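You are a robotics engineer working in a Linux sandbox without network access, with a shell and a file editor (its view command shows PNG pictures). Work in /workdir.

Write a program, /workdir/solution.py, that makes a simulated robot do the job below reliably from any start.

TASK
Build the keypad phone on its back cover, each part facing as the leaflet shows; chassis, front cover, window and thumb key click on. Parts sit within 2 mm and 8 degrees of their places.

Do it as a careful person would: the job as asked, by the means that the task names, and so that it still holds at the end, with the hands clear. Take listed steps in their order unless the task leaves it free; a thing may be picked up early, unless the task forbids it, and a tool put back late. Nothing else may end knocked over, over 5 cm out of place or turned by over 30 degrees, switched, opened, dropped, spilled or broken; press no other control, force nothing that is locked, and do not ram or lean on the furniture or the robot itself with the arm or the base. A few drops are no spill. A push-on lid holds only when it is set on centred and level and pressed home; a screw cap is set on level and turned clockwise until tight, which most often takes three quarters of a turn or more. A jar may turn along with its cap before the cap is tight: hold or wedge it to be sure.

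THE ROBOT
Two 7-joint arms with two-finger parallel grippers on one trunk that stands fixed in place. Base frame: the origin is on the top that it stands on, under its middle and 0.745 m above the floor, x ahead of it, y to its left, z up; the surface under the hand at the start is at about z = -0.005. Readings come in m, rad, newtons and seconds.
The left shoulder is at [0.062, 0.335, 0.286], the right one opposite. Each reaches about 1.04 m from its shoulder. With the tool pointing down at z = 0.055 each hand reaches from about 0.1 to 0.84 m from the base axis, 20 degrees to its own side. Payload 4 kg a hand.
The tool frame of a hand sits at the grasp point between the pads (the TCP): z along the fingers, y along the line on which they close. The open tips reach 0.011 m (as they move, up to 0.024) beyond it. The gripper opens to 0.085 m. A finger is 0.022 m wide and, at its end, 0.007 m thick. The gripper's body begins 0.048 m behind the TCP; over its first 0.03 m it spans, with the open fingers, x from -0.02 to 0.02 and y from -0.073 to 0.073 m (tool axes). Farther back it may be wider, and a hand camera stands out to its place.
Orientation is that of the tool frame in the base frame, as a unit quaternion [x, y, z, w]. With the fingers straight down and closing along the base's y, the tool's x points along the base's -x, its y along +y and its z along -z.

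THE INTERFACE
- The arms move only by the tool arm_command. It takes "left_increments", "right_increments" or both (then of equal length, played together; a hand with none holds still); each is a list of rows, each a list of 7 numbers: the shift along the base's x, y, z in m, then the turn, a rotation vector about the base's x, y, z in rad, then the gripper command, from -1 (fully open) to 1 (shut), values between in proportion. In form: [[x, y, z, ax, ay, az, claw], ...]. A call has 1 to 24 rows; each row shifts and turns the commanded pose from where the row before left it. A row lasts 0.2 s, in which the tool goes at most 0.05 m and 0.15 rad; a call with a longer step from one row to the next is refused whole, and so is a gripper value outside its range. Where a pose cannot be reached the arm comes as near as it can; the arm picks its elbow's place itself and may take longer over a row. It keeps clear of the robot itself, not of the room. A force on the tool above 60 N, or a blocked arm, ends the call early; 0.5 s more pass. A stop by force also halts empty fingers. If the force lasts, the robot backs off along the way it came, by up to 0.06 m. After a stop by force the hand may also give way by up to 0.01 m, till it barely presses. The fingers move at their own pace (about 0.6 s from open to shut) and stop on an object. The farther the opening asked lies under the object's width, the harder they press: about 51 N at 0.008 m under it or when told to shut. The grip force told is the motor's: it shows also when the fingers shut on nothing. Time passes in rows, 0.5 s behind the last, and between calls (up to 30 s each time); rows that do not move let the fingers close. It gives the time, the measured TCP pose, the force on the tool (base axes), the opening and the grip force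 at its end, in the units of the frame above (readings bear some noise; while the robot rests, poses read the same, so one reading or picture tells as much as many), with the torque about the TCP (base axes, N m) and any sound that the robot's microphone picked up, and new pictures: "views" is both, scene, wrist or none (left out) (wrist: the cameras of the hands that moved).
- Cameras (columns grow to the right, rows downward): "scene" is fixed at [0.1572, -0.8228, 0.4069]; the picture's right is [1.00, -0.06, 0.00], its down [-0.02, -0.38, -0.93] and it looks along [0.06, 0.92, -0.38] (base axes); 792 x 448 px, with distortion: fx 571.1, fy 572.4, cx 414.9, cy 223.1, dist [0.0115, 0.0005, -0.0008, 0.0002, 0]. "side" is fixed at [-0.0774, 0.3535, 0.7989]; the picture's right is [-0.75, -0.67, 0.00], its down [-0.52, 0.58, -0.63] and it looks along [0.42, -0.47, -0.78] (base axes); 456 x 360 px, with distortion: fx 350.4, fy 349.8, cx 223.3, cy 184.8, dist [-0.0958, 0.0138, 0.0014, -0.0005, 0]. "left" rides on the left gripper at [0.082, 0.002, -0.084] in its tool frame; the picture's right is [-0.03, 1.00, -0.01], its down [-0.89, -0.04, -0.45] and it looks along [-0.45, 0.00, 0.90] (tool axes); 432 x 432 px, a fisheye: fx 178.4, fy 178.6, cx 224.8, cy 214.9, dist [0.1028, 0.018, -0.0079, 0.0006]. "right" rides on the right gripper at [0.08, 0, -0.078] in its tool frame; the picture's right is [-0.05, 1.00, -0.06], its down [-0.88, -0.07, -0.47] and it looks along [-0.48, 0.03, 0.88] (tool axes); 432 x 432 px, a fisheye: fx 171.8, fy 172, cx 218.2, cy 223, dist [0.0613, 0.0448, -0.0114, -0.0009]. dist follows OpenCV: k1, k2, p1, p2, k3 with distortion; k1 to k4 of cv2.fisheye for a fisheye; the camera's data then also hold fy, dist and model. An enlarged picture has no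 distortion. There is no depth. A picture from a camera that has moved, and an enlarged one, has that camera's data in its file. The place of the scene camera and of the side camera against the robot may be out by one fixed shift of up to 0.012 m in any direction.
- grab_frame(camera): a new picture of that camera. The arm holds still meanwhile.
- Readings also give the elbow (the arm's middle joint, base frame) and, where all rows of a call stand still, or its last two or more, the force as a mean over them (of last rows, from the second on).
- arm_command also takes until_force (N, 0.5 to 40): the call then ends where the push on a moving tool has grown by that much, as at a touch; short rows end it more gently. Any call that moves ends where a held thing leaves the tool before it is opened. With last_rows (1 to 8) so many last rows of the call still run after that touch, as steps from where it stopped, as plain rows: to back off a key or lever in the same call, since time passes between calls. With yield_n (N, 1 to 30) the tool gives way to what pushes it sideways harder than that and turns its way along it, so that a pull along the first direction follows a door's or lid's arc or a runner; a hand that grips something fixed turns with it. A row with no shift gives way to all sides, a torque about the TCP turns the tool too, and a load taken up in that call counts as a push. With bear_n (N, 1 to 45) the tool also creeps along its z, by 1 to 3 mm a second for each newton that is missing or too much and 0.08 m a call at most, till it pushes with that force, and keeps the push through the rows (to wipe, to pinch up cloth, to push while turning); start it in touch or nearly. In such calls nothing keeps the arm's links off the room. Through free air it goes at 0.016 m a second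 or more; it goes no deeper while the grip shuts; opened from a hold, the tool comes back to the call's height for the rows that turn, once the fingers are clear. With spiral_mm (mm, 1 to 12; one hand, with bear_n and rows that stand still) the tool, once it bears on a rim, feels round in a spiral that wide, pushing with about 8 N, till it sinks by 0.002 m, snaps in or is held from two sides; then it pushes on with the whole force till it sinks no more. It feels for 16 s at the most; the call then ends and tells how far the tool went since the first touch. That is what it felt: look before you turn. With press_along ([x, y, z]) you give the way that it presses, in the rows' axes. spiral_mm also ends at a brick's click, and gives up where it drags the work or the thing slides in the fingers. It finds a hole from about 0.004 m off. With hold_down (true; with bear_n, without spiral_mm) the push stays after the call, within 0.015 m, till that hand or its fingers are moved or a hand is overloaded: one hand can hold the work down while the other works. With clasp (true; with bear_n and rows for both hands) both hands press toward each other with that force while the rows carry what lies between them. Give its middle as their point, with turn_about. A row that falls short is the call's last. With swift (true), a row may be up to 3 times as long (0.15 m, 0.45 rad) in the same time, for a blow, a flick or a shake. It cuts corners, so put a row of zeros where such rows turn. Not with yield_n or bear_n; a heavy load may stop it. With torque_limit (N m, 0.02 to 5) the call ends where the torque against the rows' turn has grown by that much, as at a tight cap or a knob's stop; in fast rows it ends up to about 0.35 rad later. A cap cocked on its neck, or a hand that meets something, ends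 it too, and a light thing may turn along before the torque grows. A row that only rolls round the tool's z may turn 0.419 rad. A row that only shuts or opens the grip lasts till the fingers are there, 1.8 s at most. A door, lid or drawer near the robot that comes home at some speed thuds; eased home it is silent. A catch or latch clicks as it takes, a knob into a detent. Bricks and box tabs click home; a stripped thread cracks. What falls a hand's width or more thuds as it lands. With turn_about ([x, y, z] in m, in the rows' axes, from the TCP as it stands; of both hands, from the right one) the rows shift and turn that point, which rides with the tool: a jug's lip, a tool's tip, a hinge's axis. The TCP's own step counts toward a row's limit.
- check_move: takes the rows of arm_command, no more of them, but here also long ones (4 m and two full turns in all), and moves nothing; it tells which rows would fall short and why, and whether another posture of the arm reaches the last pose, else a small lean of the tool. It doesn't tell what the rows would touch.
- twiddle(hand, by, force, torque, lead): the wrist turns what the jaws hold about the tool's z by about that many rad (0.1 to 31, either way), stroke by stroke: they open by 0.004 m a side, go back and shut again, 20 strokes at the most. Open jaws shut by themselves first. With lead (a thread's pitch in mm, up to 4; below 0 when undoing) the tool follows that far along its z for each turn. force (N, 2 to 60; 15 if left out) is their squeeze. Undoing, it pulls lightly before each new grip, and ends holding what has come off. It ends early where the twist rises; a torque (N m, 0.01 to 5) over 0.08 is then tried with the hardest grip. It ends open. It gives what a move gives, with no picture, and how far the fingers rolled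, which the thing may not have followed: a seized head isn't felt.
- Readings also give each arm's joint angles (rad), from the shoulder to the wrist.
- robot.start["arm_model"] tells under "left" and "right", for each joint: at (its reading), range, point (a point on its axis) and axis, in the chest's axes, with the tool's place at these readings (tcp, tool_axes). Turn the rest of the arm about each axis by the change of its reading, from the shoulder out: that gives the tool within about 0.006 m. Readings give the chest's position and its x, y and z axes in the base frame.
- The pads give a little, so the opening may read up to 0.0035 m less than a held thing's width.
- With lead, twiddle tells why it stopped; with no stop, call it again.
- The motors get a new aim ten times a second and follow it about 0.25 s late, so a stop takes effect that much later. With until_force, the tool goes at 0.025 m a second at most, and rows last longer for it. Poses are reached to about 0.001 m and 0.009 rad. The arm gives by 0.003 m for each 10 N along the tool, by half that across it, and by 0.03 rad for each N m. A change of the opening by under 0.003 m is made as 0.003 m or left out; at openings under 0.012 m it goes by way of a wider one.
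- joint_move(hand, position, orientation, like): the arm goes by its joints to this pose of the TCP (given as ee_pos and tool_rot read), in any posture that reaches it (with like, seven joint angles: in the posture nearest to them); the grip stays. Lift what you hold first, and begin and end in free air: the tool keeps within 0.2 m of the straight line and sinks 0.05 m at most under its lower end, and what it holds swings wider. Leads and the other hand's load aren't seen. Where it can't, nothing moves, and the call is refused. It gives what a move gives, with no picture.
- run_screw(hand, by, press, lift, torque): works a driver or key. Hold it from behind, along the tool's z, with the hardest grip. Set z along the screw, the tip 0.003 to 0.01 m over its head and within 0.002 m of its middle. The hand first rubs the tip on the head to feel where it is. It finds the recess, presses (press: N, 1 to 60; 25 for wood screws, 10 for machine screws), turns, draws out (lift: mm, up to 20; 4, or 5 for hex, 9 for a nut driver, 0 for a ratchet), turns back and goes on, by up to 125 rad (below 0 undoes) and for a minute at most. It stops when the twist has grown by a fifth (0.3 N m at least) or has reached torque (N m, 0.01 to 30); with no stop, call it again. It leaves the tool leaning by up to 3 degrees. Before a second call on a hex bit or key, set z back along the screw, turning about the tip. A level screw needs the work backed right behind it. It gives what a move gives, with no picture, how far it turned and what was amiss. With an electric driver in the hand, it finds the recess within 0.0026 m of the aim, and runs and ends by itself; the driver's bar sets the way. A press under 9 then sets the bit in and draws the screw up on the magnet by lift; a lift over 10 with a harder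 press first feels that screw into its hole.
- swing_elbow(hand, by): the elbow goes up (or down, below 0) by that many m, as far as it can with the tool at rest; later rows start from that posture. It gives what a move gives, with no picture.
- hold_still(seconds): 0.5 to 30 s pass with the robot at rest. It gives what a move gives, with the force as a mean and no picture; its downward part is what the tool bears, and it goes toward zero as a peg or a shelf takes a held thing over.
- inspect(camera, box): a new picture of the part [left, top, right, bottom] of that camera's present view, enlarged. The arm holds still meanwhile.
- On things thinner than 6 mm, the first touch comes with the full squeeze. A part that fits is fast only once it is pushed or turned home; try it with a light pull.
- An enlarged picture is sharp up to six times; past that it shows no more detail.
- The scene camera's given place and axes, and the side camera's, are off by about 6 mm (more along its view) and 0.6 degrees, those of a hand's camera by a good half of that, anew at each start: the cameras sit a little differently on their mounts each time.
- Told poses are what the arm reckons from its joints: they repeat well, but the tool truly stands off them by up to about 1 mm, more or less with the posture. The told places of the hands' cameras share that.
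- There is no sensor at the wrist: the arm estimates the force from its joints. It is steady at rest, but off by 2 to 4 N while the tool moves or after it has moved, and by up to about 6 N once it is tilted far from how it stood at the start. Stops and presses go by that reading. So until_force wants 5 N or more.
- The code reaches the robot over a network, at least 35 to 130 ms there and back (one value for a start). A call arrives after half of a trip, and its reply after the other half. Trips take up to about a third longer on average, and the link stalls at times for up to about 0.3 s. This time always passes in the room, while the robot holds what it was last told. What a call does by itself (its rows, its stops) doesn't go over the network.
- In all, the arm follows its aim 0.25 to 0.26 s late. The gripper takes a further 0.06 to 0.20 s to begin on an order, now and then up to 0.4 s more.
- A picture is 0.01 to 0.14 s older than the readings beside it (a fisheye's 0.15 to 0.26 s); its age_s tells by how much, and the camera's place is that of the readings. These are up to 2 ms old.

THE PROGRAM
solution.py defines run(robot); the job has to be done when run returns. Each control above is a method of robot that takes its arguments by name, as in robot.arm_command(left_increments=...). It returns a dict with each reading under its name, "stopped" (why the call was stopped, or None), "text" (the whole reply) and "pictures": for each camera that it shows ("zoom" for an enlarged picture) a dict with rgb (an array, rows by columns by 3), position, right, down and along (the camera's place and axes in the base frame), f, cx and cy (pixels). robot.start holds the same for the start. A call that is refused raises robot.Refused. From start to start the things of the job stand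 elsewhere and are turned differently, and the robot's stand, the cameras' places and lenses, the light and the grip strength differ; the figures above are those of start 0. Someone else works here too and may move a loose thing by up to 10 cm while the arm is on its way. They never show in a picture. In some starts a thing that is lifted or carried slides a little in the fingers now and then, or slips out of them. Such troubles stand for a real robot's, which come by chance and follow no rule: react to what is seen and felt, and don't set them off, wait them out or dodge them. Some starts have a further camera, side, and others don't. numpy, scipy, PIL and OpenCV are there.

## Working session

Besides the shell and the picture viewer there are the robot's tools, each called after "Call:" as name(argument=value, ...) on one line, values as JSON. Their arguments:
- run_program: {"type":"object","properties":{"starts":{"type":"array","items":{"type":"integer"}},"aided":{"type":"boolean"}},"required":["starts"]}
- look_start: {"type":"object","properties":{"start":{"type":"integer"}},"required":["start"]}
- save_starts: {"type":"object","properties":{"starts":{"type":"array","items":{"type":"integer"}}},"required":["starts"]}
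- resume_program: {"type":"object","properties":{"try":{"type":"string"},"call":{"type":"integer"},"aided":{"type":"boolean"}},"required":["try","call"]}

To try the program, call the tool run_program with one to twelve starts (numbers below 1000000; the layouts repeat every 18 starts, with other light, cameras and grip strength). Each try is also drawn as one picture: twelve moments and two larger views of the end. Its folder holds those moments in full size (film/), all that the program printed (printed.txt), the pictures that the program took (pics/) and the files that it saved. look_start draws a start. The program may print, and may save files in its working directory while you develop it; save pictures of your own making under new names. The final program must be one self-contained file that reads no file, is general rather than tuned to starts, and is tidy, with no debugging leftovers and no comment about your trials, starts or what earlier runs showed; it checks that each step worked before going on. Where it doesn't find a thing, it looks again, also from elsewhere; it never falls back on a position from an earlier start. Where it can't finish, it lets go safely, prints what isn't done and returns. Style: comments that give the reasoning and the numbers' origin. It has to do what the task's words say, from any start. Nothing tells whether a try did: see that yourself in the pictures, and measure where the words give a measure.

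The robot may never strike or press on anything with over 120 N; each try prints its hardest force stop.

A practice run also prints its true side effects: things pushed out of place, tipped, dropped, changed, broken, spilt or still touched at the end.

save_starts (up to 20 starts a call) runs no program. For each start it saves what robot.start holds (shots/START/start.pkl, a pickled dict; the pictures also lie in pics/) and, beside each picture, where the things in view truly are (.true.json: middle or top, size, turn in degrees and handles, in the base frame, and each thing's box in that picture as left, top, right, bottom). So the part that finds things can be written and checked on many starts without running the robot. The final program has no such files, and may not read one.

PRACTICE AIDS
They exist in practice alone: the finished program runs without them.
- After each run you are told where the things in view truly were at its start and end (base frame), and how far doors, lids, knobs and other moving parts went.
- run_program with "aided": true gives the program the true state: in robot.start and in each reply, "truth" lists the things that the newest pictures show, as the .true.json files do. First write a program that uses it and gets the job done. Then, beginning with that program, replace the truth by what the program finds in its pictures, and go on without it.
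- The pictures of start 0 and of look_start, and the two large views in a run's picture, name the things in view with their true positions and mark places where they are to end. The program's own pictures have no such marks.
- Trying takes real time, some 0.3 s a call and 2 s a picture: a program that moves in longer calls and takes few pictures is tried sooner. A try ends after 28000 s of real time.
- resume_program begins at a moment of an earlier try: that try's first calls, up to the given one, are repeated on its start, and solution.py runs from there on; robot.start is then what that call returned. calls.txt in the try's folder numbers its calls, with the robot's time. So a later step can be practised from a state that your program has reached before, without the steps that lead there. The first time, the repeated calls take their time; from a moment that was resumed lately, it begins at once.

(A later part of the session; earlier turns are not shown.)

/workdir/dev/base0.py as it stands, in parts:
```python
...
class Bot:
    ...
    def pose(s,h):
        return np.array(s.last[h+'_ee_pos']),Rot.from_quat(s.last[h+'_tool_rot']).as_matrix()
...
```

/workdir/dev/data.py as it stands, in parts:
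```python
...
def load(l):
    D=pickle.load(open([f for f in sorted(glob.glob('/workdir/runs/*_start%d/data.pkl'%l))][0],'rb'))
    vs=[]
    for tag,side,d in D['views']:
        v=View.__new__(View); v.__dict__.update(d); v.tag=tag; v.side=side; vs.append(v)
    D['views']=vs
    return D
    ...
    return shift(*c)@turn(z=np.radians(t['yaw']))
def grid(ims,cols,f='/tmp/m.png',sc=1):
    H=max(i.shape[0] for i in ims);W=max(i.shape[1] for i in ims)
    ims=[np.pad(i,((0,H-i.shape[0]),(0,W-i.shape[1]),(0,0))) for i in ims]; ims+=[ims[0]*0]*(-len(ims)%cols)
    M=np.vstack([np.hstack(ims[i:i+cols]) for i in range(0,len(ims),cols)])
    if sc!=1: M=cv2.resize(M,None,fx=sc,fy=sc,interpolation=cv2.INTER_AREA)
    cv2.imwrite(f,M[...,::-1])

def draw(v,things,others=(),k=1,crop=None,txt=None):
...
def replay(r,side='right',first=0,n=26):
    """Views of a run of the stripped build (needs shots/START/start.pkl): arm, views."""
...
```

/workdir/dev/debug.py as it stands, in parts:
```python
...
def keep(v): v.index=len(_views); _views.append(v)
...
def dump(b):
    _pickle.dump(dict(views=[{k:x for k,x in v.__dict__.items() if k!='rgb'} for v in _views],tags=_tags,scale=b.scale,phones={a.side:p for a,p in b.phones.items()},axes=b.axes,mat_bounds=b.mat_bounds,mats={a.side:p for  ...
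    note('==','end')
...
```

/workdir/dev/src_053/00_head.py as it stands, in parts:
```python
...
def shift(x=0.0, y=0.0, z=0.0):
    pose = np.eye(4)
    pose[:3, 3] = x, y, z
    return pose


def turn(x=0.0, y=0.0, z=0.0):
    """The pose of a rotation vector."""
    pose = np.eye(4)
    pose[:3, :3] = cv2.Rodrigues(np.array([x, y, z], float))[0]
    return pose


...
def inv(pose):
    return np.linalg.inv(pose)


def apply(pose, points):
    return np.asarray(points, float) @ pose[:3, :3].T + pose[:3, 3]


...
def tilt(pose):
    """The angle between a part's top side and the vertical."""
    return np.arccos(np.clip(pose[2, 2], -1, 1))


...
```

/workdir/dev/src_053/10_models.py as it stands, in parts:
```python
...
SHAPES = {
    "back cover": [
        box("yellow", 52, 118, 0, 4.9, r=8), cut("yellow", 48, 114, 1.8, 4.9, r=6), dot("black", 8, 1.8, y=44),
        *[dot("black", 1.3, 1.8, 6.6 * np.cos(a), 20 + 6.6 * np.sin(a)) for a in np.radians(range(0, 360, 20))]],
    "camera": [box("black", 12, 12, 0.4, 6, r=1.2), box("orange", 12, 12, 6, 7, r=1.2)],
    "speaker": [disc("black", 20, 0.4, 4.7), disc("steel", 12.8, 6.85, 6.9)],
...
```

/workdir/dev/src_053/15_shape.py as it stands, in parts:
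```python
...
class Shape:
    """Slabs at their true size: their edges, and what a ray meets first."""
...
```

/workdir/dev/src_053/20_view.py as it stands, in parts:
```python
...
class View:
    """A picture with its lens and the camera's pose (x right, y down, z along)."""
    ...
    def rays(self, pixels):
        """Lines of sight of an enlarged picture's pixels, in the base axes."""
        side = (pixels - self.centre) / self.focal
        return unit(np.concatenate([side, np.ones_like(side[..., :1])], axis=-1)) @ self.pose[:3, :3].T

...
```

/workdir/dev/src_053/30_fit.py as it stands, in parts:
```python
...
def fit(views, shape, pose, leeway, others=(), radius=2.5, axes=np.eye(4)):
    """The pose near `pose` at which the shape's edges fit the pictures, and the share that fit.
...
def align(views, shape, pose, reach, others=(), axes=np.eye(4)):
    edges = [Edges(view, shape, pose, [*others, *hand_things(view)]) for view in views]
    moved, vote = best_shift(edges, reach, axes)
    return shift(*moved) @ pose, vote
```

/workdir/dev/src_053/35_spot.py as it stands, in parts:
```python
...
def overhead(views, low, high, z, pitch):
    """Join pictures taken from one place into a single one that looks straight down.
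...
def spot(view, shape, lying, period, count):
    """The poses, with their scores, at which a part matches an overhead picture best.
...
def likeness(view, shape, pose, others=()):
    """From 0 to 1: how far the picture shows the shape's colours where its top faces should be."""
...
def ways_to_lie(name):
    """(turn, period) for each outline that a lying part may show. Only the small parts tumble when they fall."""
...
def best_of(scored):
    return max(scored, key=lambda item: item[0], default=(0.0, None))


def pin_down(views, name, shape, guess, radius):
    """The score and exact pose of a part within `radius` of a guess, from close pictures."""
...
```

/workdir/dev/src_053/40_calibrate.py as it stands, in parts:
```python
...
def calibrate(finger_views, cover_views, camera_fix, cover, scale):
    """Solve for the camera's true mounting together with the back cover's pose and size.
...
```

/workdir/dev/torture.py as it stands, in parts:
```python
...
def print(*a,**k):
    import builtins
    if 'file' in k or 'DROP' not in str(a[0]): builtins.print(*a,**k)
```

```bash
cd /workdir; ls runs/053_start1053/pics | wc -l; ls runs/053_start1053/film; cat dev/map.py; cat dev/pics.py; grep -n -v "arm_command\|check_move\|inspect" runs/053_start1053/calls.txt | head -80 | awk '{printf "%s %s %s; ", $1,$2,$4}'
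```

```text
1204
00_0s.png
01_51s.png
02_144s.png
03_283s.png
04_463s.png
05_749s.png
06_1033s.png
07_1316s.png
08_1647s.png
09_2251s.png
10_2770s.png
11_3292s.png
import sys,glob
r=sys.argv[1]; a,b=map(int,sys.argv[2:4])
P=iter(sorted(int(f.split('/')[-1].split('_')[0]) for f in glob.glob('/workdir/runs/%s/pics/*_zoom.png'%r))); k=0; t0=0
for l in open('/workdir/runs/%s/calls.txt'%r):
    w=l.split()
    if w[3]=='inspect': k=next(P)
    if a<=k<b or k==b and w[3]=='inspect': print('%s:%s'%(w[0],'PIC%d'%k if w[3]=='inspect' else w[3][:3]+'%.1f'%(float(w[1])-t0)),end=' ')
    t0=float(w[1])
print()
"""pics.py RUN x y z half [first last] : ortho crops round a point from all close zoom pictures that hold it"""
from data import *
import json
r=sys.argv[1]; x,y,z,h=map(float,sys.argv[2:6]); a,b=map(int,sys.argv[6:8]) if len(sys.argv)>6 else (0,9999); size=int(sys.argv[8]) if len(sys.argv)>8 else 150
ims=[]
for f in sorted(glob.glob('/workdir/runs/%s/pics/*_zoom.png'%r),key=lambda f:int(f.split('/')[-1].split('_')[0])):
    k=int(f.split('/')[-1].split('_')[0])
    if not a<=k<=b: continue
    v=View(dict(json.load(open(f[:-3]+'json')),rgb=np.ascontiguousarray(cv2.imread(f)[...,::-1])))
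    g=np.linspace(-h,h,size); P=np.stack(np.broadcast_arrays(x+g,y-g[:,None],z),-1); px=v.project(P)
    if v.covers(px).mean()>.6 and v.pose[2,3]<260: ims.append(label(sample(v.rgb,px),str(k)))
print(len(ims)); grid(ims,max(1,1350//size))
3:3 5.3 joint_move; 6:6 9.4 joint_move; 7:7 10.2 joint_move; 8:8 11.0 joint_move; 9:9 14.7 joint_move; 48:48 45.1 swing_elbow; 55:55 88.1 joint_move; 56:56 91.9 joint_move; 73:73 111.6 swing_elbow; 78:78 122.1 swing_elbow; 250:250 326.1 swing_elbow; 276:276 373.2 joint_move; 277:277 377.0 joint_move; 314:314 441.1 joint_move; 315:315 444.9 joint_move; 321:321 457.7 swing_elbow; 326:326 471.3 swing_elbow; 331:331 482.2 swing_elbow; 336:336 495.9 swing_elbow; 348:348 501.6 swing_elbow; 360:360 538.0 swing_elbow; 374:374 561.7 swing_elbow; 395:395 611.0 joint_move; 396:396 614.7 joint_move; 433:433 679.2 joint_move; 434:434 683.0 joint_move; 435:435 686.8 joint_move; 443:443 702.0 swing_elbow; 478:478 772.6 swing_elbow; 484:484 790.1 swing_elbow; 490:490 804.7 swing_elbow; 497:497 828.2 swing_elbow; 503:503 845.7 swing_elbow; 508:508 859.8 swing_elbow; 513:513 870.4 swing_elbow; 518:518 884.2 swing_elbow; 531:531 894.0 swing_elbow; 543:543 928.1 swing_elbow; 563:563 969.0 swing_elbow; 568:568 982.6 swing_elbow; 580:580 1007.7 swing_elbow; 587:587 1018.9 swing_elbow; 591:591 1025.6 swing_elbow; 604:604 1043.1 swing_elbow; 625:625 1074.0 swing_elbow; 691:691 1205.6 swing_elbow; 703:703 1235.5 swing_elbow; 708:708 1247.6 swing_elbow; 727:727 1289.3 swing_elbow; 738:738 1317.8 swing_elbow; 761:761 1361.5 swing_elbow; 788:788 1422.2 swing_elbow; 820:820 1480.8 swing_elbow; 832:832 1503.8 swing_elbow; 838:838 1520.5 swing_elbow; 844:844 1536.6 swing_elbow; 848:848 1541.5 swing_elbow; 853:853 1547.7 swing_elbow; 856:856 1563.6 joint_move; 864:864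 1579.0 swing_elbow; 905:905 1648.8 swing_elbow; 910:910 1662.5 swing_elbow; 915:915 1672.5 swing_elbow; 920:920 1685.6 swing_elbow; 933:933 1695.7 swing_elbow; 954:954 1751.3 joint_move; 955:955 1755.0 joint_move; 989:989 1828.9 swing_elbow; 994:994 1838.7 swing_elbow; 999:999 1851.4 swing_elbow; 1004:1004 1861.6 swing_elbow; 1009:1009 1874.8 swing_elbow; 1014:1014 1885.3 swing_elbow; 1104:1104 2002.7 swing_elbow; 1113:1113 2020.8 swing_elbow; 1136:1136 2064.6 swing_elbow; 1167:1167 2123.5 swing_elbow; 1211:1211 2214.7 swing_elbow; 1282:1282 2353.1 joint_move; 1283:1283 2356.8 joint_move; 
```

View /workdir/runs/053_start1053/film.png

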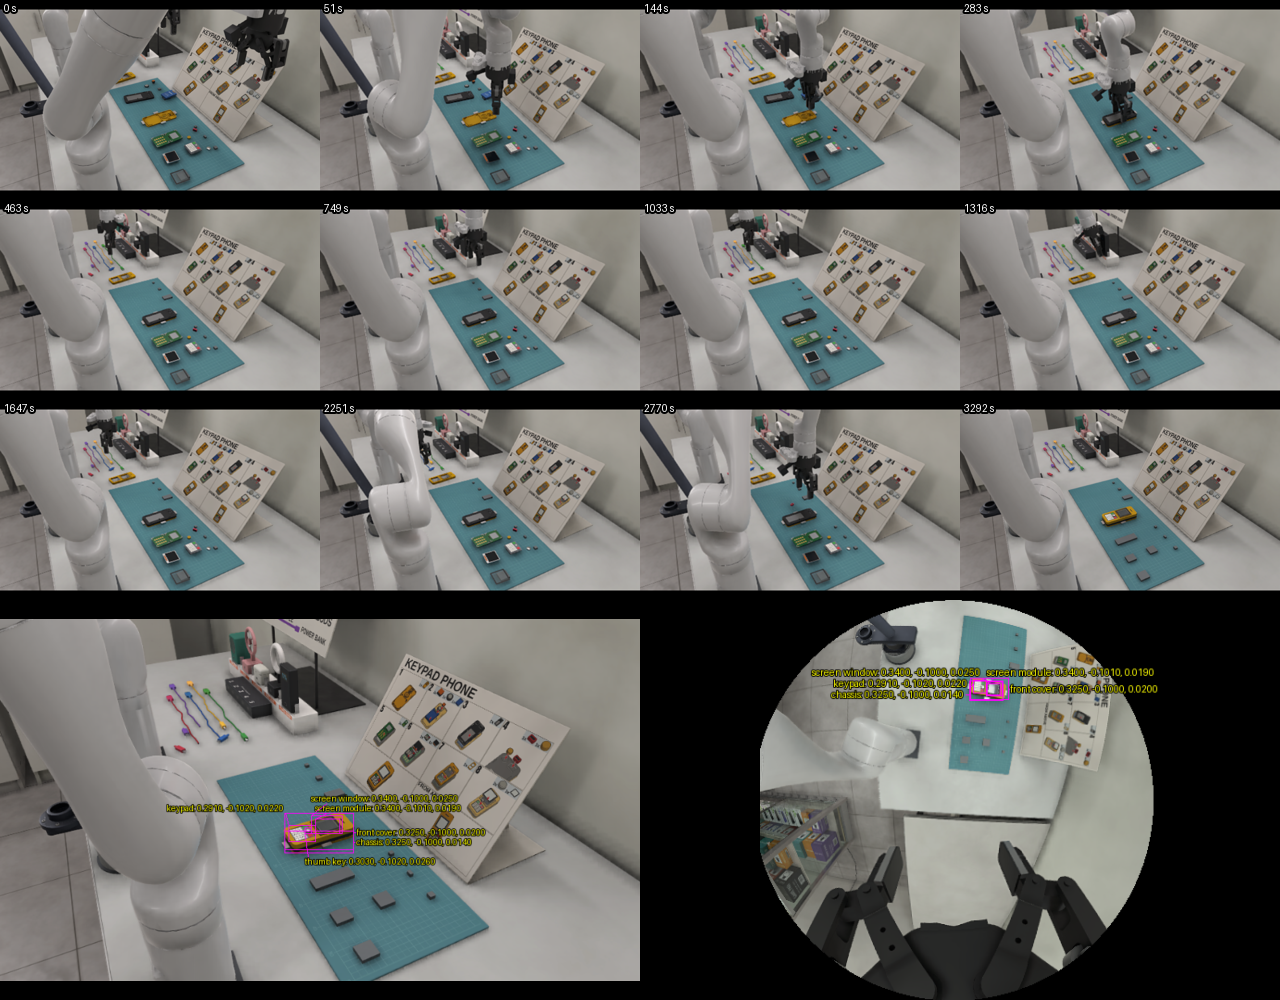

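```bash
cd /workdir; sed -n '54,90p' dev/data.py; cat dev/rank.py; cat dev/mkbench.py; sed -n '1,/^def likeness/p' dev/src/35_spot.py; ls /tmp/bench | wc -l
```

```text
def calibrated(l):
    D=load(l); K=pickle.load(open('/workdir/dev/calib.pkl','rb'))
    for v in D['views']: v.pose=v.told@K[l,v.side][0]
    D['cover']={s:K[l,s][1] for s in('left','right')}; D['scale']=(K[l,'left'][2]+K[l,'right'][2])/2
    return D
def maps(D,pitch=1.):
    out=[]
    for s in('left','right'):
        V=[v for v in D['views'] if v.tag=='tile' and v.side==s]
        out.append(overhead(V,(-50,-140 if s=='left' else -460),(540,460 if s=='left' else 140),D['cover'][s][2,3]+9,pitch))
    return out
lib.note=print; lib.six=six=lambda p: np.round(np.r_[p[:3,3],np.degrees(rotvec(p))],1); lib.tag=lambda *a:''
np.set_printoptions(precision=2,suppress=True,linewidth=200)
class Run:
    def __init__(s,r):
        s.dir=sorted(glob.glob('/workdir/runs/%s'%r))[-1]; s.__dict__.update(pickle.load(open(s.dir+'/meta.pkl','rb'))); s.files=sorted(glob.glob(s.dir+'/pics/*_zoom.png'),key=lambda f:int(f.split('/')[-1].split('_')[0]))
    def view(s,i):
        v=View.__new__(View); v.__dict__.update(s.views[i]); v.rgb=balanced(np.ascontiguousarray(cv2.imread(s.files[i])[...,::-1]),getattr(v,'gains',(1,1,1))); return v
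    def tag(s,k):
        n,I,p=s.tags[k]; return n,[s.view(i) for i in I],(Shape(SHAPES[n],s.scale) if isinstance(n,str) else assembly(list(n),s.scale)),p
    def show(s,k,crop=None):
        n,V,sh,p=s.tag(k); return [draw(v,[(sh,p)] if p is not None else [],k=2 if crop else 1,crop=crop,txt='#%d %s'%(k,n if isinstance(n,str) else n[-1])) for v in V]
def replay(r,side='right',first=0,n=26):
    """Views of a run of the stripped build (needs shots/START/start.pkl): arm, views."""
    import json,types
    rob=types.SimpleNamespace(start=pickle.load(open('/workdir/shots/%s/start.pkl'%r.split('start')[1],'rb'))); a=Arm(rob,side)
    F=sorted(glob.glob('/workdir/runs/%s/pics/*_zoom.png'%r),key=lambda f:int(f.split('/')[-1].split('_')[0]))[first:first+n]
    def view(i,gap): a.gap=gap; return View(dict(json.load(open(F[i][:-3]+'json')),rgb=np.ascontiguousarray(cv2.imread(F[i])[...,::-1])),a)
    a.finger_views=[view(i,(30,30,80,80)[i]) for i in range(4)]; a.camera_fix=rough_camera_fix(a.finger_views); a.gains=white_balance(a.finger_views)
    return a,[view(i,80) for i in range(4,len(F))]
from data import *
from multiprocessing import Pool
CF={'col':(.3,lambda c,e:c),'e.2':(.2,lambda c,e:e),'e.4':(.4,lambda c,e:e),'c+e.2':(.2,lambda c,e:c+e),'c+e.4':(.4,lambda c,e:c+e),'c+2e.3':(.3,lambda c,e:c+2*e)}
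def one(f):
    b=pickle.load(open(f,'rb')); out={}
    for n in SHAPES:
        sh=Shape(SHAPES[n],1 if n=='back cover' else b['scale']); p,_,tl=b['truth'][n]
        m=b['maps'][int(p[1]<0)]
        for k,(lib.FAINT,lib.MIX) in CF.items():
            c=spot(m,sh,*ways_to_lie(n)[2 if tl>60 else 0],20); d=[norm((apply(q,sh.middle)-p)[:2])<9 for s,q in c]
            r=d.index(True) if any(d) else 20
            out[n,k]=(r,c[r][0]/max(s for (s,q),x in zip(c,d) if not x) if r<20 else 0)
    return out
F=sorted(glob.glob('/tmp/bench/*.pkl')); cv2.setNumThreads(1)
with Pool(2) as P: O=P.map(one,F)
for n in SHAPES:
    print('%-11s'%n,*['%s %s m%.2f/%.2f |'%(k,sorted(o[n,k][0] for o in O)[-3:],np.percentile([o[n,k][1] for o in O],10),np.median([o[n,k][1] for o in O])) for k in CF])
from data import *
from cast import side_of
import json
NAMES={'phone battery':'battery','loudspeaker':'speaker','camera module':'camera','buzzer motor':'buzzer','main board':'board','screen module':'screen','screen window':'window'}
B={}
TR={l:{n:(1000*np.array(t['centre']),t['yaw'],t['tilt']) for n,t in load(l)['truth'].items() if n in PARTS} for l in range(18)}
for l in range(18):
    D=calibrated(l)
    for s in('left','right'):
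        g=white_balance([v for v in D['views'] if v.tag=='finger' and v.side==s])
        for v in D['views']:
            if v.side==s and v.tag=='tile': v.rgb=balanced(v.rgb,g)
    B['c%d'%l]=dict(maps=maps(D),scale=D['scale'],truth=TR[l],phone=D['cover']['right'])
for d in sorted(glob.glob('/workdir/runs/0*/meta.pkl')):
    r=d.split('/')[-2]
    if int(r[:3])<17: continue
    R=Run(r); st=int(r.split('start')[1]); 
    if not R.phones or len(R.files)<30: continue
    T=[R.view(j) for j in range(4,22)]
    if not hasattr(T[0],'gains'):
        g=white_balance([R.view(j) for j in range(4)])
        for v in T: v.rgb=balanced(v.rgb,g)
    ph=B['c%d'%(st%18)]['phone']
    B[str(st)]=dict(maps=[overhead(vs,(-60,145*sg-345),(570,145*sg+345),ph[2,3]+9,1.) for sg,vs in((1,T[:9]),(-1,T[9:]))],scale=R.scale,truth=TR[st%18],phone=ph,bounds=R.mat_bounds)
for b in B.values():
    for m in b['maps']: m.spots=m.spots.astype(np.float32)
import os; os.makedirs('/tmp/bench',exist_ok=True)
for k,b in B.items(): pickle.dump(b,open('/tmp/bench/%s.pkl'%k,'wb'))
print(len(B),list(B))
ims=[]
for k,b in B.items():
    m=b['maps'][0]; c=m.project(b['truth']['battery'][0]); ims.append(label(cv2.resize(cv2.getRectSubPix(m.rgb,(90,70),tuple(map(float,c))),None,fx=1.5,fy=1.5),k))
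grid(ims,11)
# ------------------------------------------------------------------ spotting parts

def overhead(views, low, high, z, pitch):
    """Join pictures taken from one place into a single one that looks straight down.

    It shows the rectangle low..high of the plane at height z, at `pitch` mm a pixel.
    What the hand hides or no picture holds is black and marked as not `seen`.
    """
    eye = views[0].pose[:3, 3]
    columns, rows = np.round((np.asarray(high) - low) / pitch).astype(int)
    view = View({"rgb": np.zeros((rows, columns, 3)), "f": (eye[2] - z) / pitch, "position": eye / 1000,
                 "cx": (eye[0] - low[0]) / pitch, "cy": (high[1] - eye[1]) / pitch,
                 "right": (1, 0, 0), "down": (0, -1, 0), "along": (0, 0, -1)})
    view.tool, view.gap, view.pitch = views[0].tool, views[0].gap, pitch
    view.spots = np.stack(np.broadcast_arrays(
        low[0] + pitch * np.arange(columns), high[1] - pitch * np.arange(rows)[:, None], z), axis=-1)
    view.seen = np.zeros((rows, columns), bool)
    for source in views:
        pixels = source.project(view.spots)
        inside = source.covers(pixels, 1)
        smooth = cv2.GaussianBlur(source.rgb, (0, 0), 0.35 * source.focal[0] / view.focal[0])
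        view.rgb[inside] = sample(smooth, pixels)[inside]
        view.seen |= inside
    coarse = view.spots[::4, ::4]
    free = np.isinf(cast(hand_things(view), eye, unit(coarse - eye).reshape(-1, 3)).depth)
    view.seen &= np.kron(free.reshape(coarse.shape[:2]), np.ones((4, 4), bool))[:rows, :columns]
    view.rgb[~view.seen] = 0
    return view


def tone(rgb):
    """Log brightness and two log colour ratios, each in units of its usual scatter."""
    mix = np.array([[1 / 3, 1 / 3, 1 / 3], [1, -1, 0], [0.5, 0.5, -1]]).T / (0.25, 0.1, 0.15)
    rgb = np.asarray(rgb, np.float32)
    # The offset keeps the weakest channel of a strong colour, which varies most, from ruling the ratios.
    return np.log(rgb + 10 + 0.12 * np.ptp(rgb, axis=-1, keepdims=True)) @ mix.astype(np.float32)


def resemblance(tones, material):
    """From 0 to 1. The lamp's sheen pales plastic and brightens metal."""
    colour = PALETTE[material]
    looks = [np.hypot(colour, sheen * colour.max()) for sheen in (0, 0.25, 0.5)] + GLARE.get(MATERIALS[material], [])
    return 1 / (1 + np.min([((tones - tone(look)) ** 2).sum(-1) for look in looks], axis=0) / 6)


def stencils(materials, band):
    """For each material in a map of materials: +1 spread over it, -1 over a band round it, by its weight."""
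    masks = {m: (materials == m).astype(np.float32) for m in np.unique(materials)
             if MATERIALS[m] not in ("ground", "clear", "unseen")}
    total = sum(np.sqrt(mask.sum()) for mask in masks.values())
    for material, mask in masks.items():
        around = cv2.dilate(mask, cv2.getStructuringElement(cv2.MORPH_ELLIPSE, (2 * band + 1,) * 2)) - mask
        yield material, (mask / mask.sum() - around / around.sum()) * np.sqrt(mask.sum()) / total


def grain(image, faint):
    """The direction of an image's edges (cosine and sine of twice the angle), fading below the slope `faint`."""
    dx, dy = (cv2.Sobel(image, -1, *order).reshape(*image.shape[:2], -1) / 8 for order in ((1, 0), (0, 1)))
    return np.stack([dx * dx - dy * dy, 2 * dx * dy]).sum(-1) / ((dx * dx + dy * dy).sum(-1) + faint ** 2)


def spot(view, shape, lying, period, count):
    """The poses, with their scores, at which a part matches an overhead picture best.

    lying: the turn that lays it on a face; period: the yaw in degrees after which it looks the same.
    """
    step = max(1, int(round(min(shape.radius / 12, 2) / view.pitch)))
    pitch = step * view.pitch
    tones = tone(cv2.GaussianBlur(view.rgb, (0, 0), 0.3 * step)[::step, ::step])
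    seen = view.seen[::step, ::step].astype(np.uint8)
    lying = lying @ shift(*-shape.middle)
    lying = shift(z=-np.percentile(apply(lying, shape.points)[:, 2], 75)) @ lying
    # The pattern is drawn three times finer than the picture, then turned and averaged down.
    half = int(shape.radius / pitch) + 4
    xs, ys = np.meshgrid(*[np.arange(-3 * half - 1, 3 * half + 2) * pitch / 3] * 2)
    origins = np.stack([xs, -ys, 50 + 0 * xs], axis=-1).reshape(-1, 3)
    top = cast([(shape, lying)], origins, np.tile((0.0, 0, -1), (len(origins), 1))).material.reshape(xs.shape)

    def turned(pattern, angle):
        pattern = cv2.warpAffine(pattern, cv2.getRotationMatrix2D((3 * half + 1,) * 2, angle, 1), xs.shape,
                                 borderMode=cv2.BORDER_REPLICATE)
        return cv2.resize(pattern, (2 * half + 1,) * 2, interpolation=cv2.INTER_AREA)

    # Colours and edges count alike: glare, or a mat of the part's own hue, leaves only the edges.
    colours = [(resemblance(tones, material) * seen, 9 * stencil) for material, stencil in stencils(top, 6)]
    edges = [cv2.GaussianBlur(layer, (0, 0), 0.7) * cv2.erode(seen, np.ones((5, 5))) for layer in grain(tones, 0.2)]
    drawing = tone(PALETTE[top])
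    angles = np.arange(0, period or 1, 7.5)
    scores = np.zeros((len(angles), *seen.shape), np.float32)
    for k, angle in enumerate(angles):
        lines = grain(turned(drawing, angle), 1.0)
        layers = [(alike, turned(stencil, angle)) for alike, stencil in colours]
        layers += zip(edges, lines / np.hypot(*lines).sum())
        scores[k] = sum(cv2.filter2D(layer, -1, pattern) for layer, pattern in layers) / 2
    best, found = scores.max(0) * cv2.erode(seen, np.ones((int(20 / pitch),) * 2)), []
    apart = max(shape.body.w / 2, 0.4 * shape.body.h)      # a long part also matches itself when shifted lengthwise
    for _ in range(count):
        row, column = np.unravel_index(best.argmax(), best.shape)
        if best[row, column] <= 0:
            break
        angle = np.radians(angles[scores[:, row, column].argmax()])
        found.append((best[row, column], shift(*view.spots[row * step, column * step]) @ turn(z=angle) @ lying))
        cv2.circle(best, (int(column), int(row)), int(apart / pitch) + 1, 0, -1)
    return found


def likeness(view, shape, pose, others=()):
51
```

Call:
save_starts(starts=[1053])

```text
shots/1053: start.pkl, pics/000_scene.true.json, pics/000_right.true.json, pics/000_left.true.json, pics/000_side.true.json
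```

```bash
cd /workdir && cat > dev/_t.py <<'EOF'
from data import *
a,V=replay('053_start1053')
T=V[:18]
M=[overhead(vs,(-60,145*sg-345),(570,145*sg+345),3+9,1.) for sg,vs in((1,T[:9]),(-1,T[9:]))]
pickle.dump(M,open('/tmp/M1053.pkl','wb'))
sh=Shape(SHAPES['earpiece'],1.0); print(a.gains)
for m in M:
    for k,(ly,per) in enumerate(ways_to_lie('earpiece')):
        out=[]
        for s,p in spot(m,sh,ly,per,7):
            q,share=fit([m],sh,p,[2,2,5,.03,.03,.08],radius=3); out.append('%.2f/%.2f@%d,%d'%(s,np.sqrt(s*share*likeness(m,sh,q))*(.7 if k else 1),*p[:2,3]))
        print(k,*out)
ims=[np.ascontiguousarray(m.rgb) for m in M]
cv2.imwrite('/tmp/m.png',np.hstack(ims)[...,::-1].clip(0,255).astype(np.uint8))
EOF
dev/py dev/_t.py
```

```text
[1.03 1.01 0.97]
0 0.26/0.14@485,0 0.26/0.13@419,-190 0.25/0.20@190,429 0.25/0.12@401,145 0.24/0.16@203,359 0.23/0.12@368,-92 0.23/0.08@261,-99
1 0.40/0.21@401,144 0.36/0.10@418,-189 0.34/0.21@161,333 0.30/0.08@402,85 0.28/0.07@325,-129 0.28/0.06@321,-66 0.28/0.07@261,-99
2 0.45/0.32@197,359 0.40/0.09@438,445 0.38/0.23@196,424 0.38/0.26@195,381 0.38/0.29@194,472 0.37/0.29@192,488 0.37/0.25@196,373
3 0.39/0.21@147,356 0.39/0.29@197,357 0.36/0.05@444,330 0.34/0.16@503,-33 0.32/0.15@432,446 0.30/0.22@190,418 0.29/0.24@186,489
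0 0.39/0.19@408,-210 0.27/0.10@421,-251 0.27/0.14@389,2 0.27/0.08@404,-298 0.26/0.12@398,144 0.26/0.15@373,-297 0.26/0.10@555,-207
1 0.59/0.36@408,-210 0.49/0.29@373,-297 0.40/0.20@399,144 0.32/0.09@424,-306 0.32/0.06@421,-250 0.31/0.06@372,-233 0.30/0.08@403,-298
2 0.63/0.30@405,-211 0.42/0.11@267,-296 0.39/0.10@261,-287 0.33/0.15@400,144 0.31/0.08@385,2 0.30/0.12@510,-209 0.29/0.08@315,-213
3 0.42/0.25@407,-214 0.39/0.24@372,-299 0.37/0.10@419,-251 0.34/0.14@260,-298 0.33/0.09@261,-285 0.32/0.14@513,-214 0.32/0.07@401,-298
```

View /tmp/m.png

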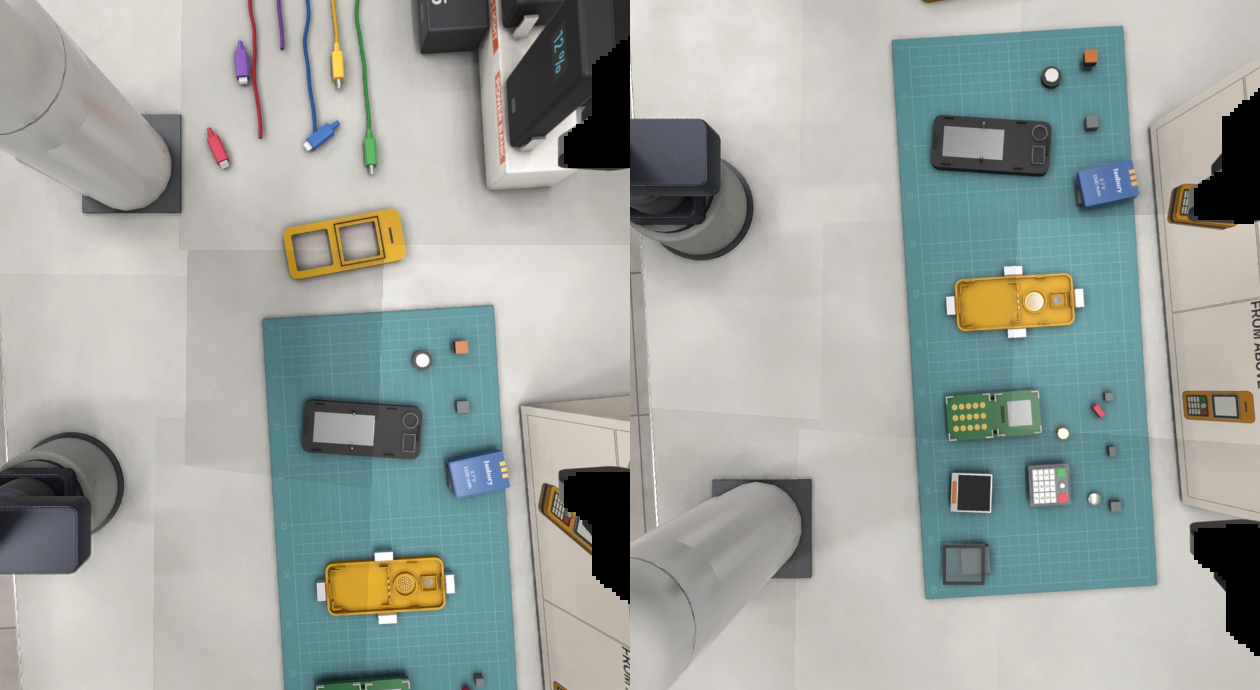

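```bash
cd /workdir && cat > dev/where.py <<'EOF'
from data import *
import json
r=sys.argv[1]; a,b=map(int,sys.argv[2:4])
F=iter(sorted(glob.glob('/workdir/runs/%s/pics/*_zoom.png'%r),key=lambda f:int(f.split('/')[-1].split('_')[0]))); last=None
for l in open('/workdir/runs/%s/calls.txt'%r):
    w=l.split(); c=int(w[0])
    if w[3]=='joint_move' and a<=c<=b: print('J',end=' ')
    if w[3]!='inspect': continue
    f=next(F)
    if not a<=c<=b: continue
    v=View(dict(json.load(open(f[:-3]+'json')),rgb=np.zeros((432,432,3),np.uint8))); e=v.pose[:3,3]; d=v.rays(np.array([[216.,216]]))[0]; p=e+d*(5-e[2])/d[2]
    s='S' if e[2]>330 else '%d,%d'%tuple(np.round(p[:2],-1))
    if s!=last: print('%d#%s(%s)'%(c,f.split('/')[-1].split('_')[0],s),end=' ')
    last=s
print()
EOF
dev/py dev/where.py 053_start1053 235 1600
```

```text
239#268(310,-110) 242#271(310,-100) 245#275(400,-220) 249#279(410,-200) 254#285(S) J J 280#312(210,350) 284#316(190,360) 288#321(200,380) 292#325(190,390) 295#328(180,420) 301#335(200,420) 304#338(170,330) 307#341(160,330) J J 320#355(140,350) 330#366(140,340) 335#372(150,330) 339#376(S) 363#401(410,-200) 366#404(410,-190) 369#407(400,-220) 373#411(410,-200) 378#417(410,-260) 382#421(420,-250) 386#425(400,-220) 390#429(410,-200) J J 399#439(170,340) 402#442(160,330) 407#448(160,350) 413#454(140,350) 419#460(170,340) 422#464(160,330) J J J 438#480(370,-310) 442#484(370,-300) 447#490(S) 469#513(390,130) 472#516(390,140) 477#521(190,350) 483#527(190,360) 489#534(190,390) 496#541(190,380) 502#548(140,350) 507#553(140,360) 512#558(140,340) 517#564(150,330) 522#569(S) 546#594(500,-30) 550#598(510,-20) 554#602(520,-40) 558#606(530,-20) 562#610(150,340) 567#616(150,330) 571#620(260,-300) 575#624(270,-290) 579#628(190,380) 583#632(190,400) 586#635(180,420) 594#643(190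,430) 597#647(180,420) 602#652(200,430) 608#658(190,420) 611#661(180,420) 616#666(S) 640#691(540,-20) 644#695(530,-30) 647#698(510,-20) 651#702(520,-10) 654#705(490,10) 658#709(490,0) 661#712(S) 683#735(310,-220) 690#742(440,350) 695#747(450,340) 698#750(460,370) 702#754(450,380) 707#759(410,-200) 711#764(410,-190) 714#767(400,-220) 718#771(410,-200) 722#775(460,370) 726#779(450,370) 731#784(460,370) 735#788(450,370) 743#797(460,370) 747#801(450,380) 752#806(S) 776#831(540,-40) 780#835(530,-50) 783#838(420,-260) 787#842(430,-250) 792#847(400,-220) 796#851(410,-200) 800#855(S) 823#879(370,-310) 827#883(370,-290) 831#887(190,350) 837#893(190,360) 843#899(190,370) J 859#916(250,-290) 863#920(260,-280) 868#925(S) 890#947(400,70) 904#962(140,350) 914#972(140,340) 919#977(150,330) 924#982(S) 947#1005(500,-30) 951#1010(510,-20) J J 958#1017(170,330) 961#1020(160,330) 966#1025(160,350) 972#1031(150,350) 978#1037(170,340) 981#1040(160,330) 984#1043(510,-20) 988#1047(500,-10) 993#1053(520,-20) 1003#1063(530,0) 1013#1073(170,340) 1020#1080(150,340) 1024#1084(170,330) 1028#1088(150,340) 1071#1132(400,140) 1074#1135(400,130) 1077#1138(S) 1099#1160(410,-300) 1103#1164(400,-290) 1108#1169(380,-300) 1112#1173(360,-290) 1117#1179(310,-200) 1123#1185(410,-300) 1127#1189(400,-290) 1131#1193(380,-300) 1135#1197(360,-290) 1140#1202(S) 1162#1224(490,-10) 1166#1228(480,10) 1171#1233(520,-30) 1175#1238(520,-20) 1179#1242(530,0) 1183#1246(530,10) 1187#1250(200,360) 1191#1254(190,370) 1195#1258(200,380) 1199#1262(190,390) 1202#1265(190,400) 1205#1268(190,390) 1210#1273(320,-220) 1215#1278(310,-200) 1219#1282(200,390) 1222#1285(190,400) 1226#1289(200,380) 1230#1294(190,390) 1233#1297(190,400) 1236#1300(200,390) 1242#1306(190,400) 1250#1314(200,390) 1253#1317(S) 1275#1339(510,-20) 1279#1343(500,0)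 J J 1286#1350(260,-300) 1290#1354(270,-290) 1294#1359(550,-40) 1298#1363(540,-50) 1302#1367(510,-20) 1306#1371(520,-10) 1310#1375(S) J J 1337#1402(440,340) 1341#1406(440,350) J J 1350#1415(410,-200) 1353#1418(410,-190) 1356#1422(400,-220) 1360#1426(410,-200) 1365#1431(420,-260) 1369#1435(430,-250) J J 1378#1444(200,390) 1382#1448(190,400) 1385#1451(190,410) 1388#1454(190,400) 1391#1457(180,420) 1395#1461(200,410) 1399#1465(180,420) 1402#1468(190,420) 1406#1472(180,420) 1417#1483(180,430) 1421#1487(200,420) 1425#1492(S) 1447#1514(330,-70) 1459#1526(410,-220) 1463#1530(400,-200) 1467#1534(410,-220) 1471#1538(410,-200) 1476#1543(420,-210) 1499#1566(330,-20) 1502#1569(340,-20) 1505#1573(330,-20) 1514#1582(400,-110) 1515#1583(320,-110) 1517#1585(390,-110) 1530#1598(320,-110) 1536#1604(380,-240) 1540#1608(370,-230) 1548#1616(380,-240) 1556#1624(370,-110) 1557#1625(310,-110) 1563#1631(370,-100) 1577#1645(320,-110) 1583#1651(300,-220) 1587#1655(310,-210) 1592#1660(300,-220) 
```

```bash
cd /workdir
cat > dev/_t.py <<'EOF'
from data import *
import json
r='053_start1053'
a,V=replay(r)
cov=V[18:22]
guess=shift(325,-100,3)@turn(z=np.radians(-87))
trials=[]
for scale in np.linspace(.88,1.12,13):
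    pose,vote=align(cov,Shape(SHAPES['back cover'],scale),guess,(14,14,24)); trials.append((vote,(pose,scale)))
fix,(pose,scale)=a.camera_fix,best_of(trials)[1]
for _ in range(2): fix,pose,scale,sh=calibrate(a.finger_views,cov,fix,pose,scale)
a.camera_fix=fix; print(six(pose),scale,sh)
def view(k):
    f='/workdir/runs/%s/pics/%03d_zoom.png'%(r,k); a.gap=80
    d=dict(json.load(open(f[:-3]+'json')),rgb=np.ascontiguousarray(cv2.imread(f)[...,::-1]))
    a.pose=View(d).told@inv(a.mount)
    return View(d,a)
shape=Shape(SHAPES['earpiece'],scale); ims=[]; keep={}
for ks,pt in (((275,279),(408,-210)),((1422,1426),(408,-210)),((1526,1530),(408,-210)),((439,442),(160,335)),((448,454),(150,350))):
    W=[view(k) for k in ks]
    g=shift(*pt,pose[2,3]+4)@turn(x=np.pi)@shift(*-shape.middle)
    s,p=pin_down(W,'earpiece',shape,g,shape.radius+25)
    print(ks,'%.2f'%s,six(p),np.degrees(tilt(p)),[round(likeness(v,shape,p),2) for v in W],apply(p,shape.middle))
    ims+=[draw(v,[(shape,p)],k=2,crop=130,txt=str(k)) for v,k in zip(W,ks)]; keep[ks]=W
pickle.dump((keep,scale,pose),open('/tmp/W1053.pkl','wb'))
grid(ims,5)
EOF
dev/py dev/_t.py; sed -n '21,31p' dev/data.py
```

```text
[324.9 -99.9   2.5   0.1   0.1 -86.6] 1.0167171884331283 [np.float64(0.3493340612340409), np.float64(0.5340132159840832), np.float64(0.6467689005459738), np.float64(0.6927162626338341), np.float64(0.8585978322829114), np.float64(0.7338355567987311), np.float64(0.8766564341833527), np.float64(0.7588814347659323)]
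(275, 279) 0.17 [ 416.4 -210.8    7.9   47.    96.1   96.1] 89.99824499015949 [0.06, 0.81] [ 418.78 -208.91    7.93]
(1422, 1426) 0.21 [ 399.  -209.1   15.3  100.2  -66.3   -6.2] 120.00445920236054 [0.83, 0.06] [ 397.39 -211.19   13.73]
(1526, 1530) 0.34 [ 411.5 -208.     5.6   83.1  -41.   -41. ] 90.00580362859763 [0.81, 0.75] [ 409.11 -209.84    5.64]
(439, 442) 0.24 [ 152.6  350.1   11.7  -97.7 -149.7    3.4] 177.50850203754587 [0.77, 0.76] [152.5  350.04   8.67]
(448, 454) 0.30 [160.4 334.5   7.2 -86.1  44.6  74.7] 87.90139933675563 [0.82, 0.78] [159.31 337.37   7.35]
def draw(v,things,others=(),k=1,crop=None,txt=None):
    im=cv2.resize(v.rgb,None,fx=k,fy=k,interpolation=cv2.INTER_CUBIC); allp=[]
    for sh,po in things:
        e=Edges(v,sh,po,[t for t in things if t[1] is not po]+list(others))
        for p,t in zip((e.pixels+.5)*k-.5,e.trust): cv2.circle(im,(int(round(p[0]*8)),int(round(p[1]*8))),5,(255,0,255) if t==1 else (0,255,0),-1,cv2.LINE_AA,3); allp.append(p)
    if crop and allp:
        allp=np.array(allp); c=(allp.min(0)+allp.max(0))/2; h=np.ptp(allp,axis=0).max()*.58+4
        im=cv2.resize(cv2.getRectSubPix(im,(int(2*h),int(2*h)),tuple(c.tolist())),(crop,crop),interpolation=cv2.INTER_AREA)
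    elif crop: im=cv2.resize(im,(crop,crop))
    if txt: cv2.putText(im,txt,(2,12),0,.42,(255,255,255))
    return im
```

View /tmp/m.png

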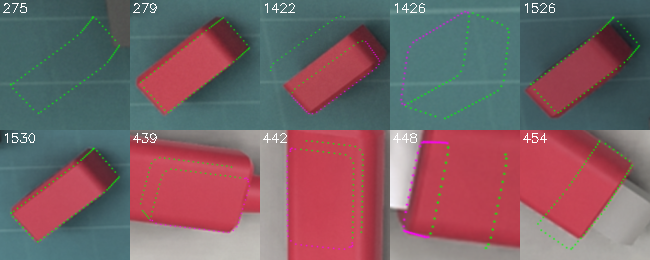

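```bash
cd /workdir && cat > dev/_t.py <<'EOF'
from data import *
import json
r='053_start1053'; A={}
for side,first,n in (('right',0,26),('left',26,8)):
    a,V=replay(r,side,first,n)
    cov=V[-4:]
    guess=shift(325,-100,3)@turn(z=np.radians(-87)); scale=1.017
    pose,vote=align(cov,Shape(SHAPES['back cover'],scale),guess,(14,14,24)); fix=a.camera_fix
    for _ in range(2): fix,pose,scale,sh=calibrate(a.finger_views,cov,fix,pose,scale)
    a.camera_fix=fix; print(six(pose),scale,np.array(sh),a.gains); A[side[0]]=a
def view(k,a):
    f='/workdir/runs/%s/pics/%03d_zoom.png'%(r,k); a.gap=80
    d=dict(json.load(open(f[:-3]+'json')),rgb=np.ascontiguousarray(cv2.imread(f)[...,::-1]))
    a.pose=View(d).told@inv(a.mount)
    return View(d,a)
shape=Shape(SHAPES['earpiece'],scale); ims=[]; keep={}
for sd,ks,pt in (('l',(275,279),(408,-210)),('l',(1422,1426),(408,-210)),('r',(1526,1530),(408,-210)),('r',(439,442),(160,335)),('r',(1457,1461),(193,415))):
    W=[view(k,A[sd]) for k in ks]
    g=shift(*pt,pose[2,3]+4)@turn(x=np.pi)@shift(*-shape.middle)
    s,p=pin_down(W,'earpiece',shape,g,shape.radius+25)
    print(ks,'%.2f'%s,six(p),np.degrees(tilt(p)),[round(likeness(v,shape,p),2) for v in W],apply(p,shape.middle))
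    ims+=[draw(v,[(shape,p)],k=2,crop=200,txt=str(k)) for v,k in zip(W,ks)]; keep[ks]=W,p
pickle.dump((keep,scale,pose),open('/tmp/W1053.pkl','wb'))
grid(ims,5)
EOF
dev/py dev/_t.py
```

```text
[324.9 -99.9   2.5   0.1   0.1 -86.6] 1.0167211943809806 [0.35 0.53 0.65 0.69 0.86 0.73 0.88 0.76] [1.03 1.01 0.97]
[324.7 -99.6   2.1   0.1   0.2 -86.6] 1.014355210218314 [0.64 0.5  0.71 0.67 0.83 0.58 0.85 0.67] [1. 1. 1.]
(275, 279) 0.31 [ 406.4 -212.1    6.5   47.8   95.4   95.4] 89.99655795114447 [0.81, 0.77] [ 408.87 -210.31    6.55]
(1422, 1426) 0.33 [ 411.7 -208.     6.4   83.   -41.3  -41.2] 90.01174132552217 [0.77, 0.78] [ 409.24 -209.83    6.42]
(1526, 1530) 0.34 [ 411.5 -208.     5.6   83.1  -41.   -41. ] 90.00606830087477 [0.81, 0.75] [ 409.11 -209.84    5.65]
(439, 442) 0.27 [156.6 338.3   7.1 163.6  43.6  41.8] 151.73583544509194 [0.78, 0.74] [158.08 338.43   4.38]
(1457, 1461) 0.24 [186.3 423.    4.2  64.3  73.2  72.9] 88.7395641394642 [0.18, 0.88] [189.31 423.3    4.23]
```

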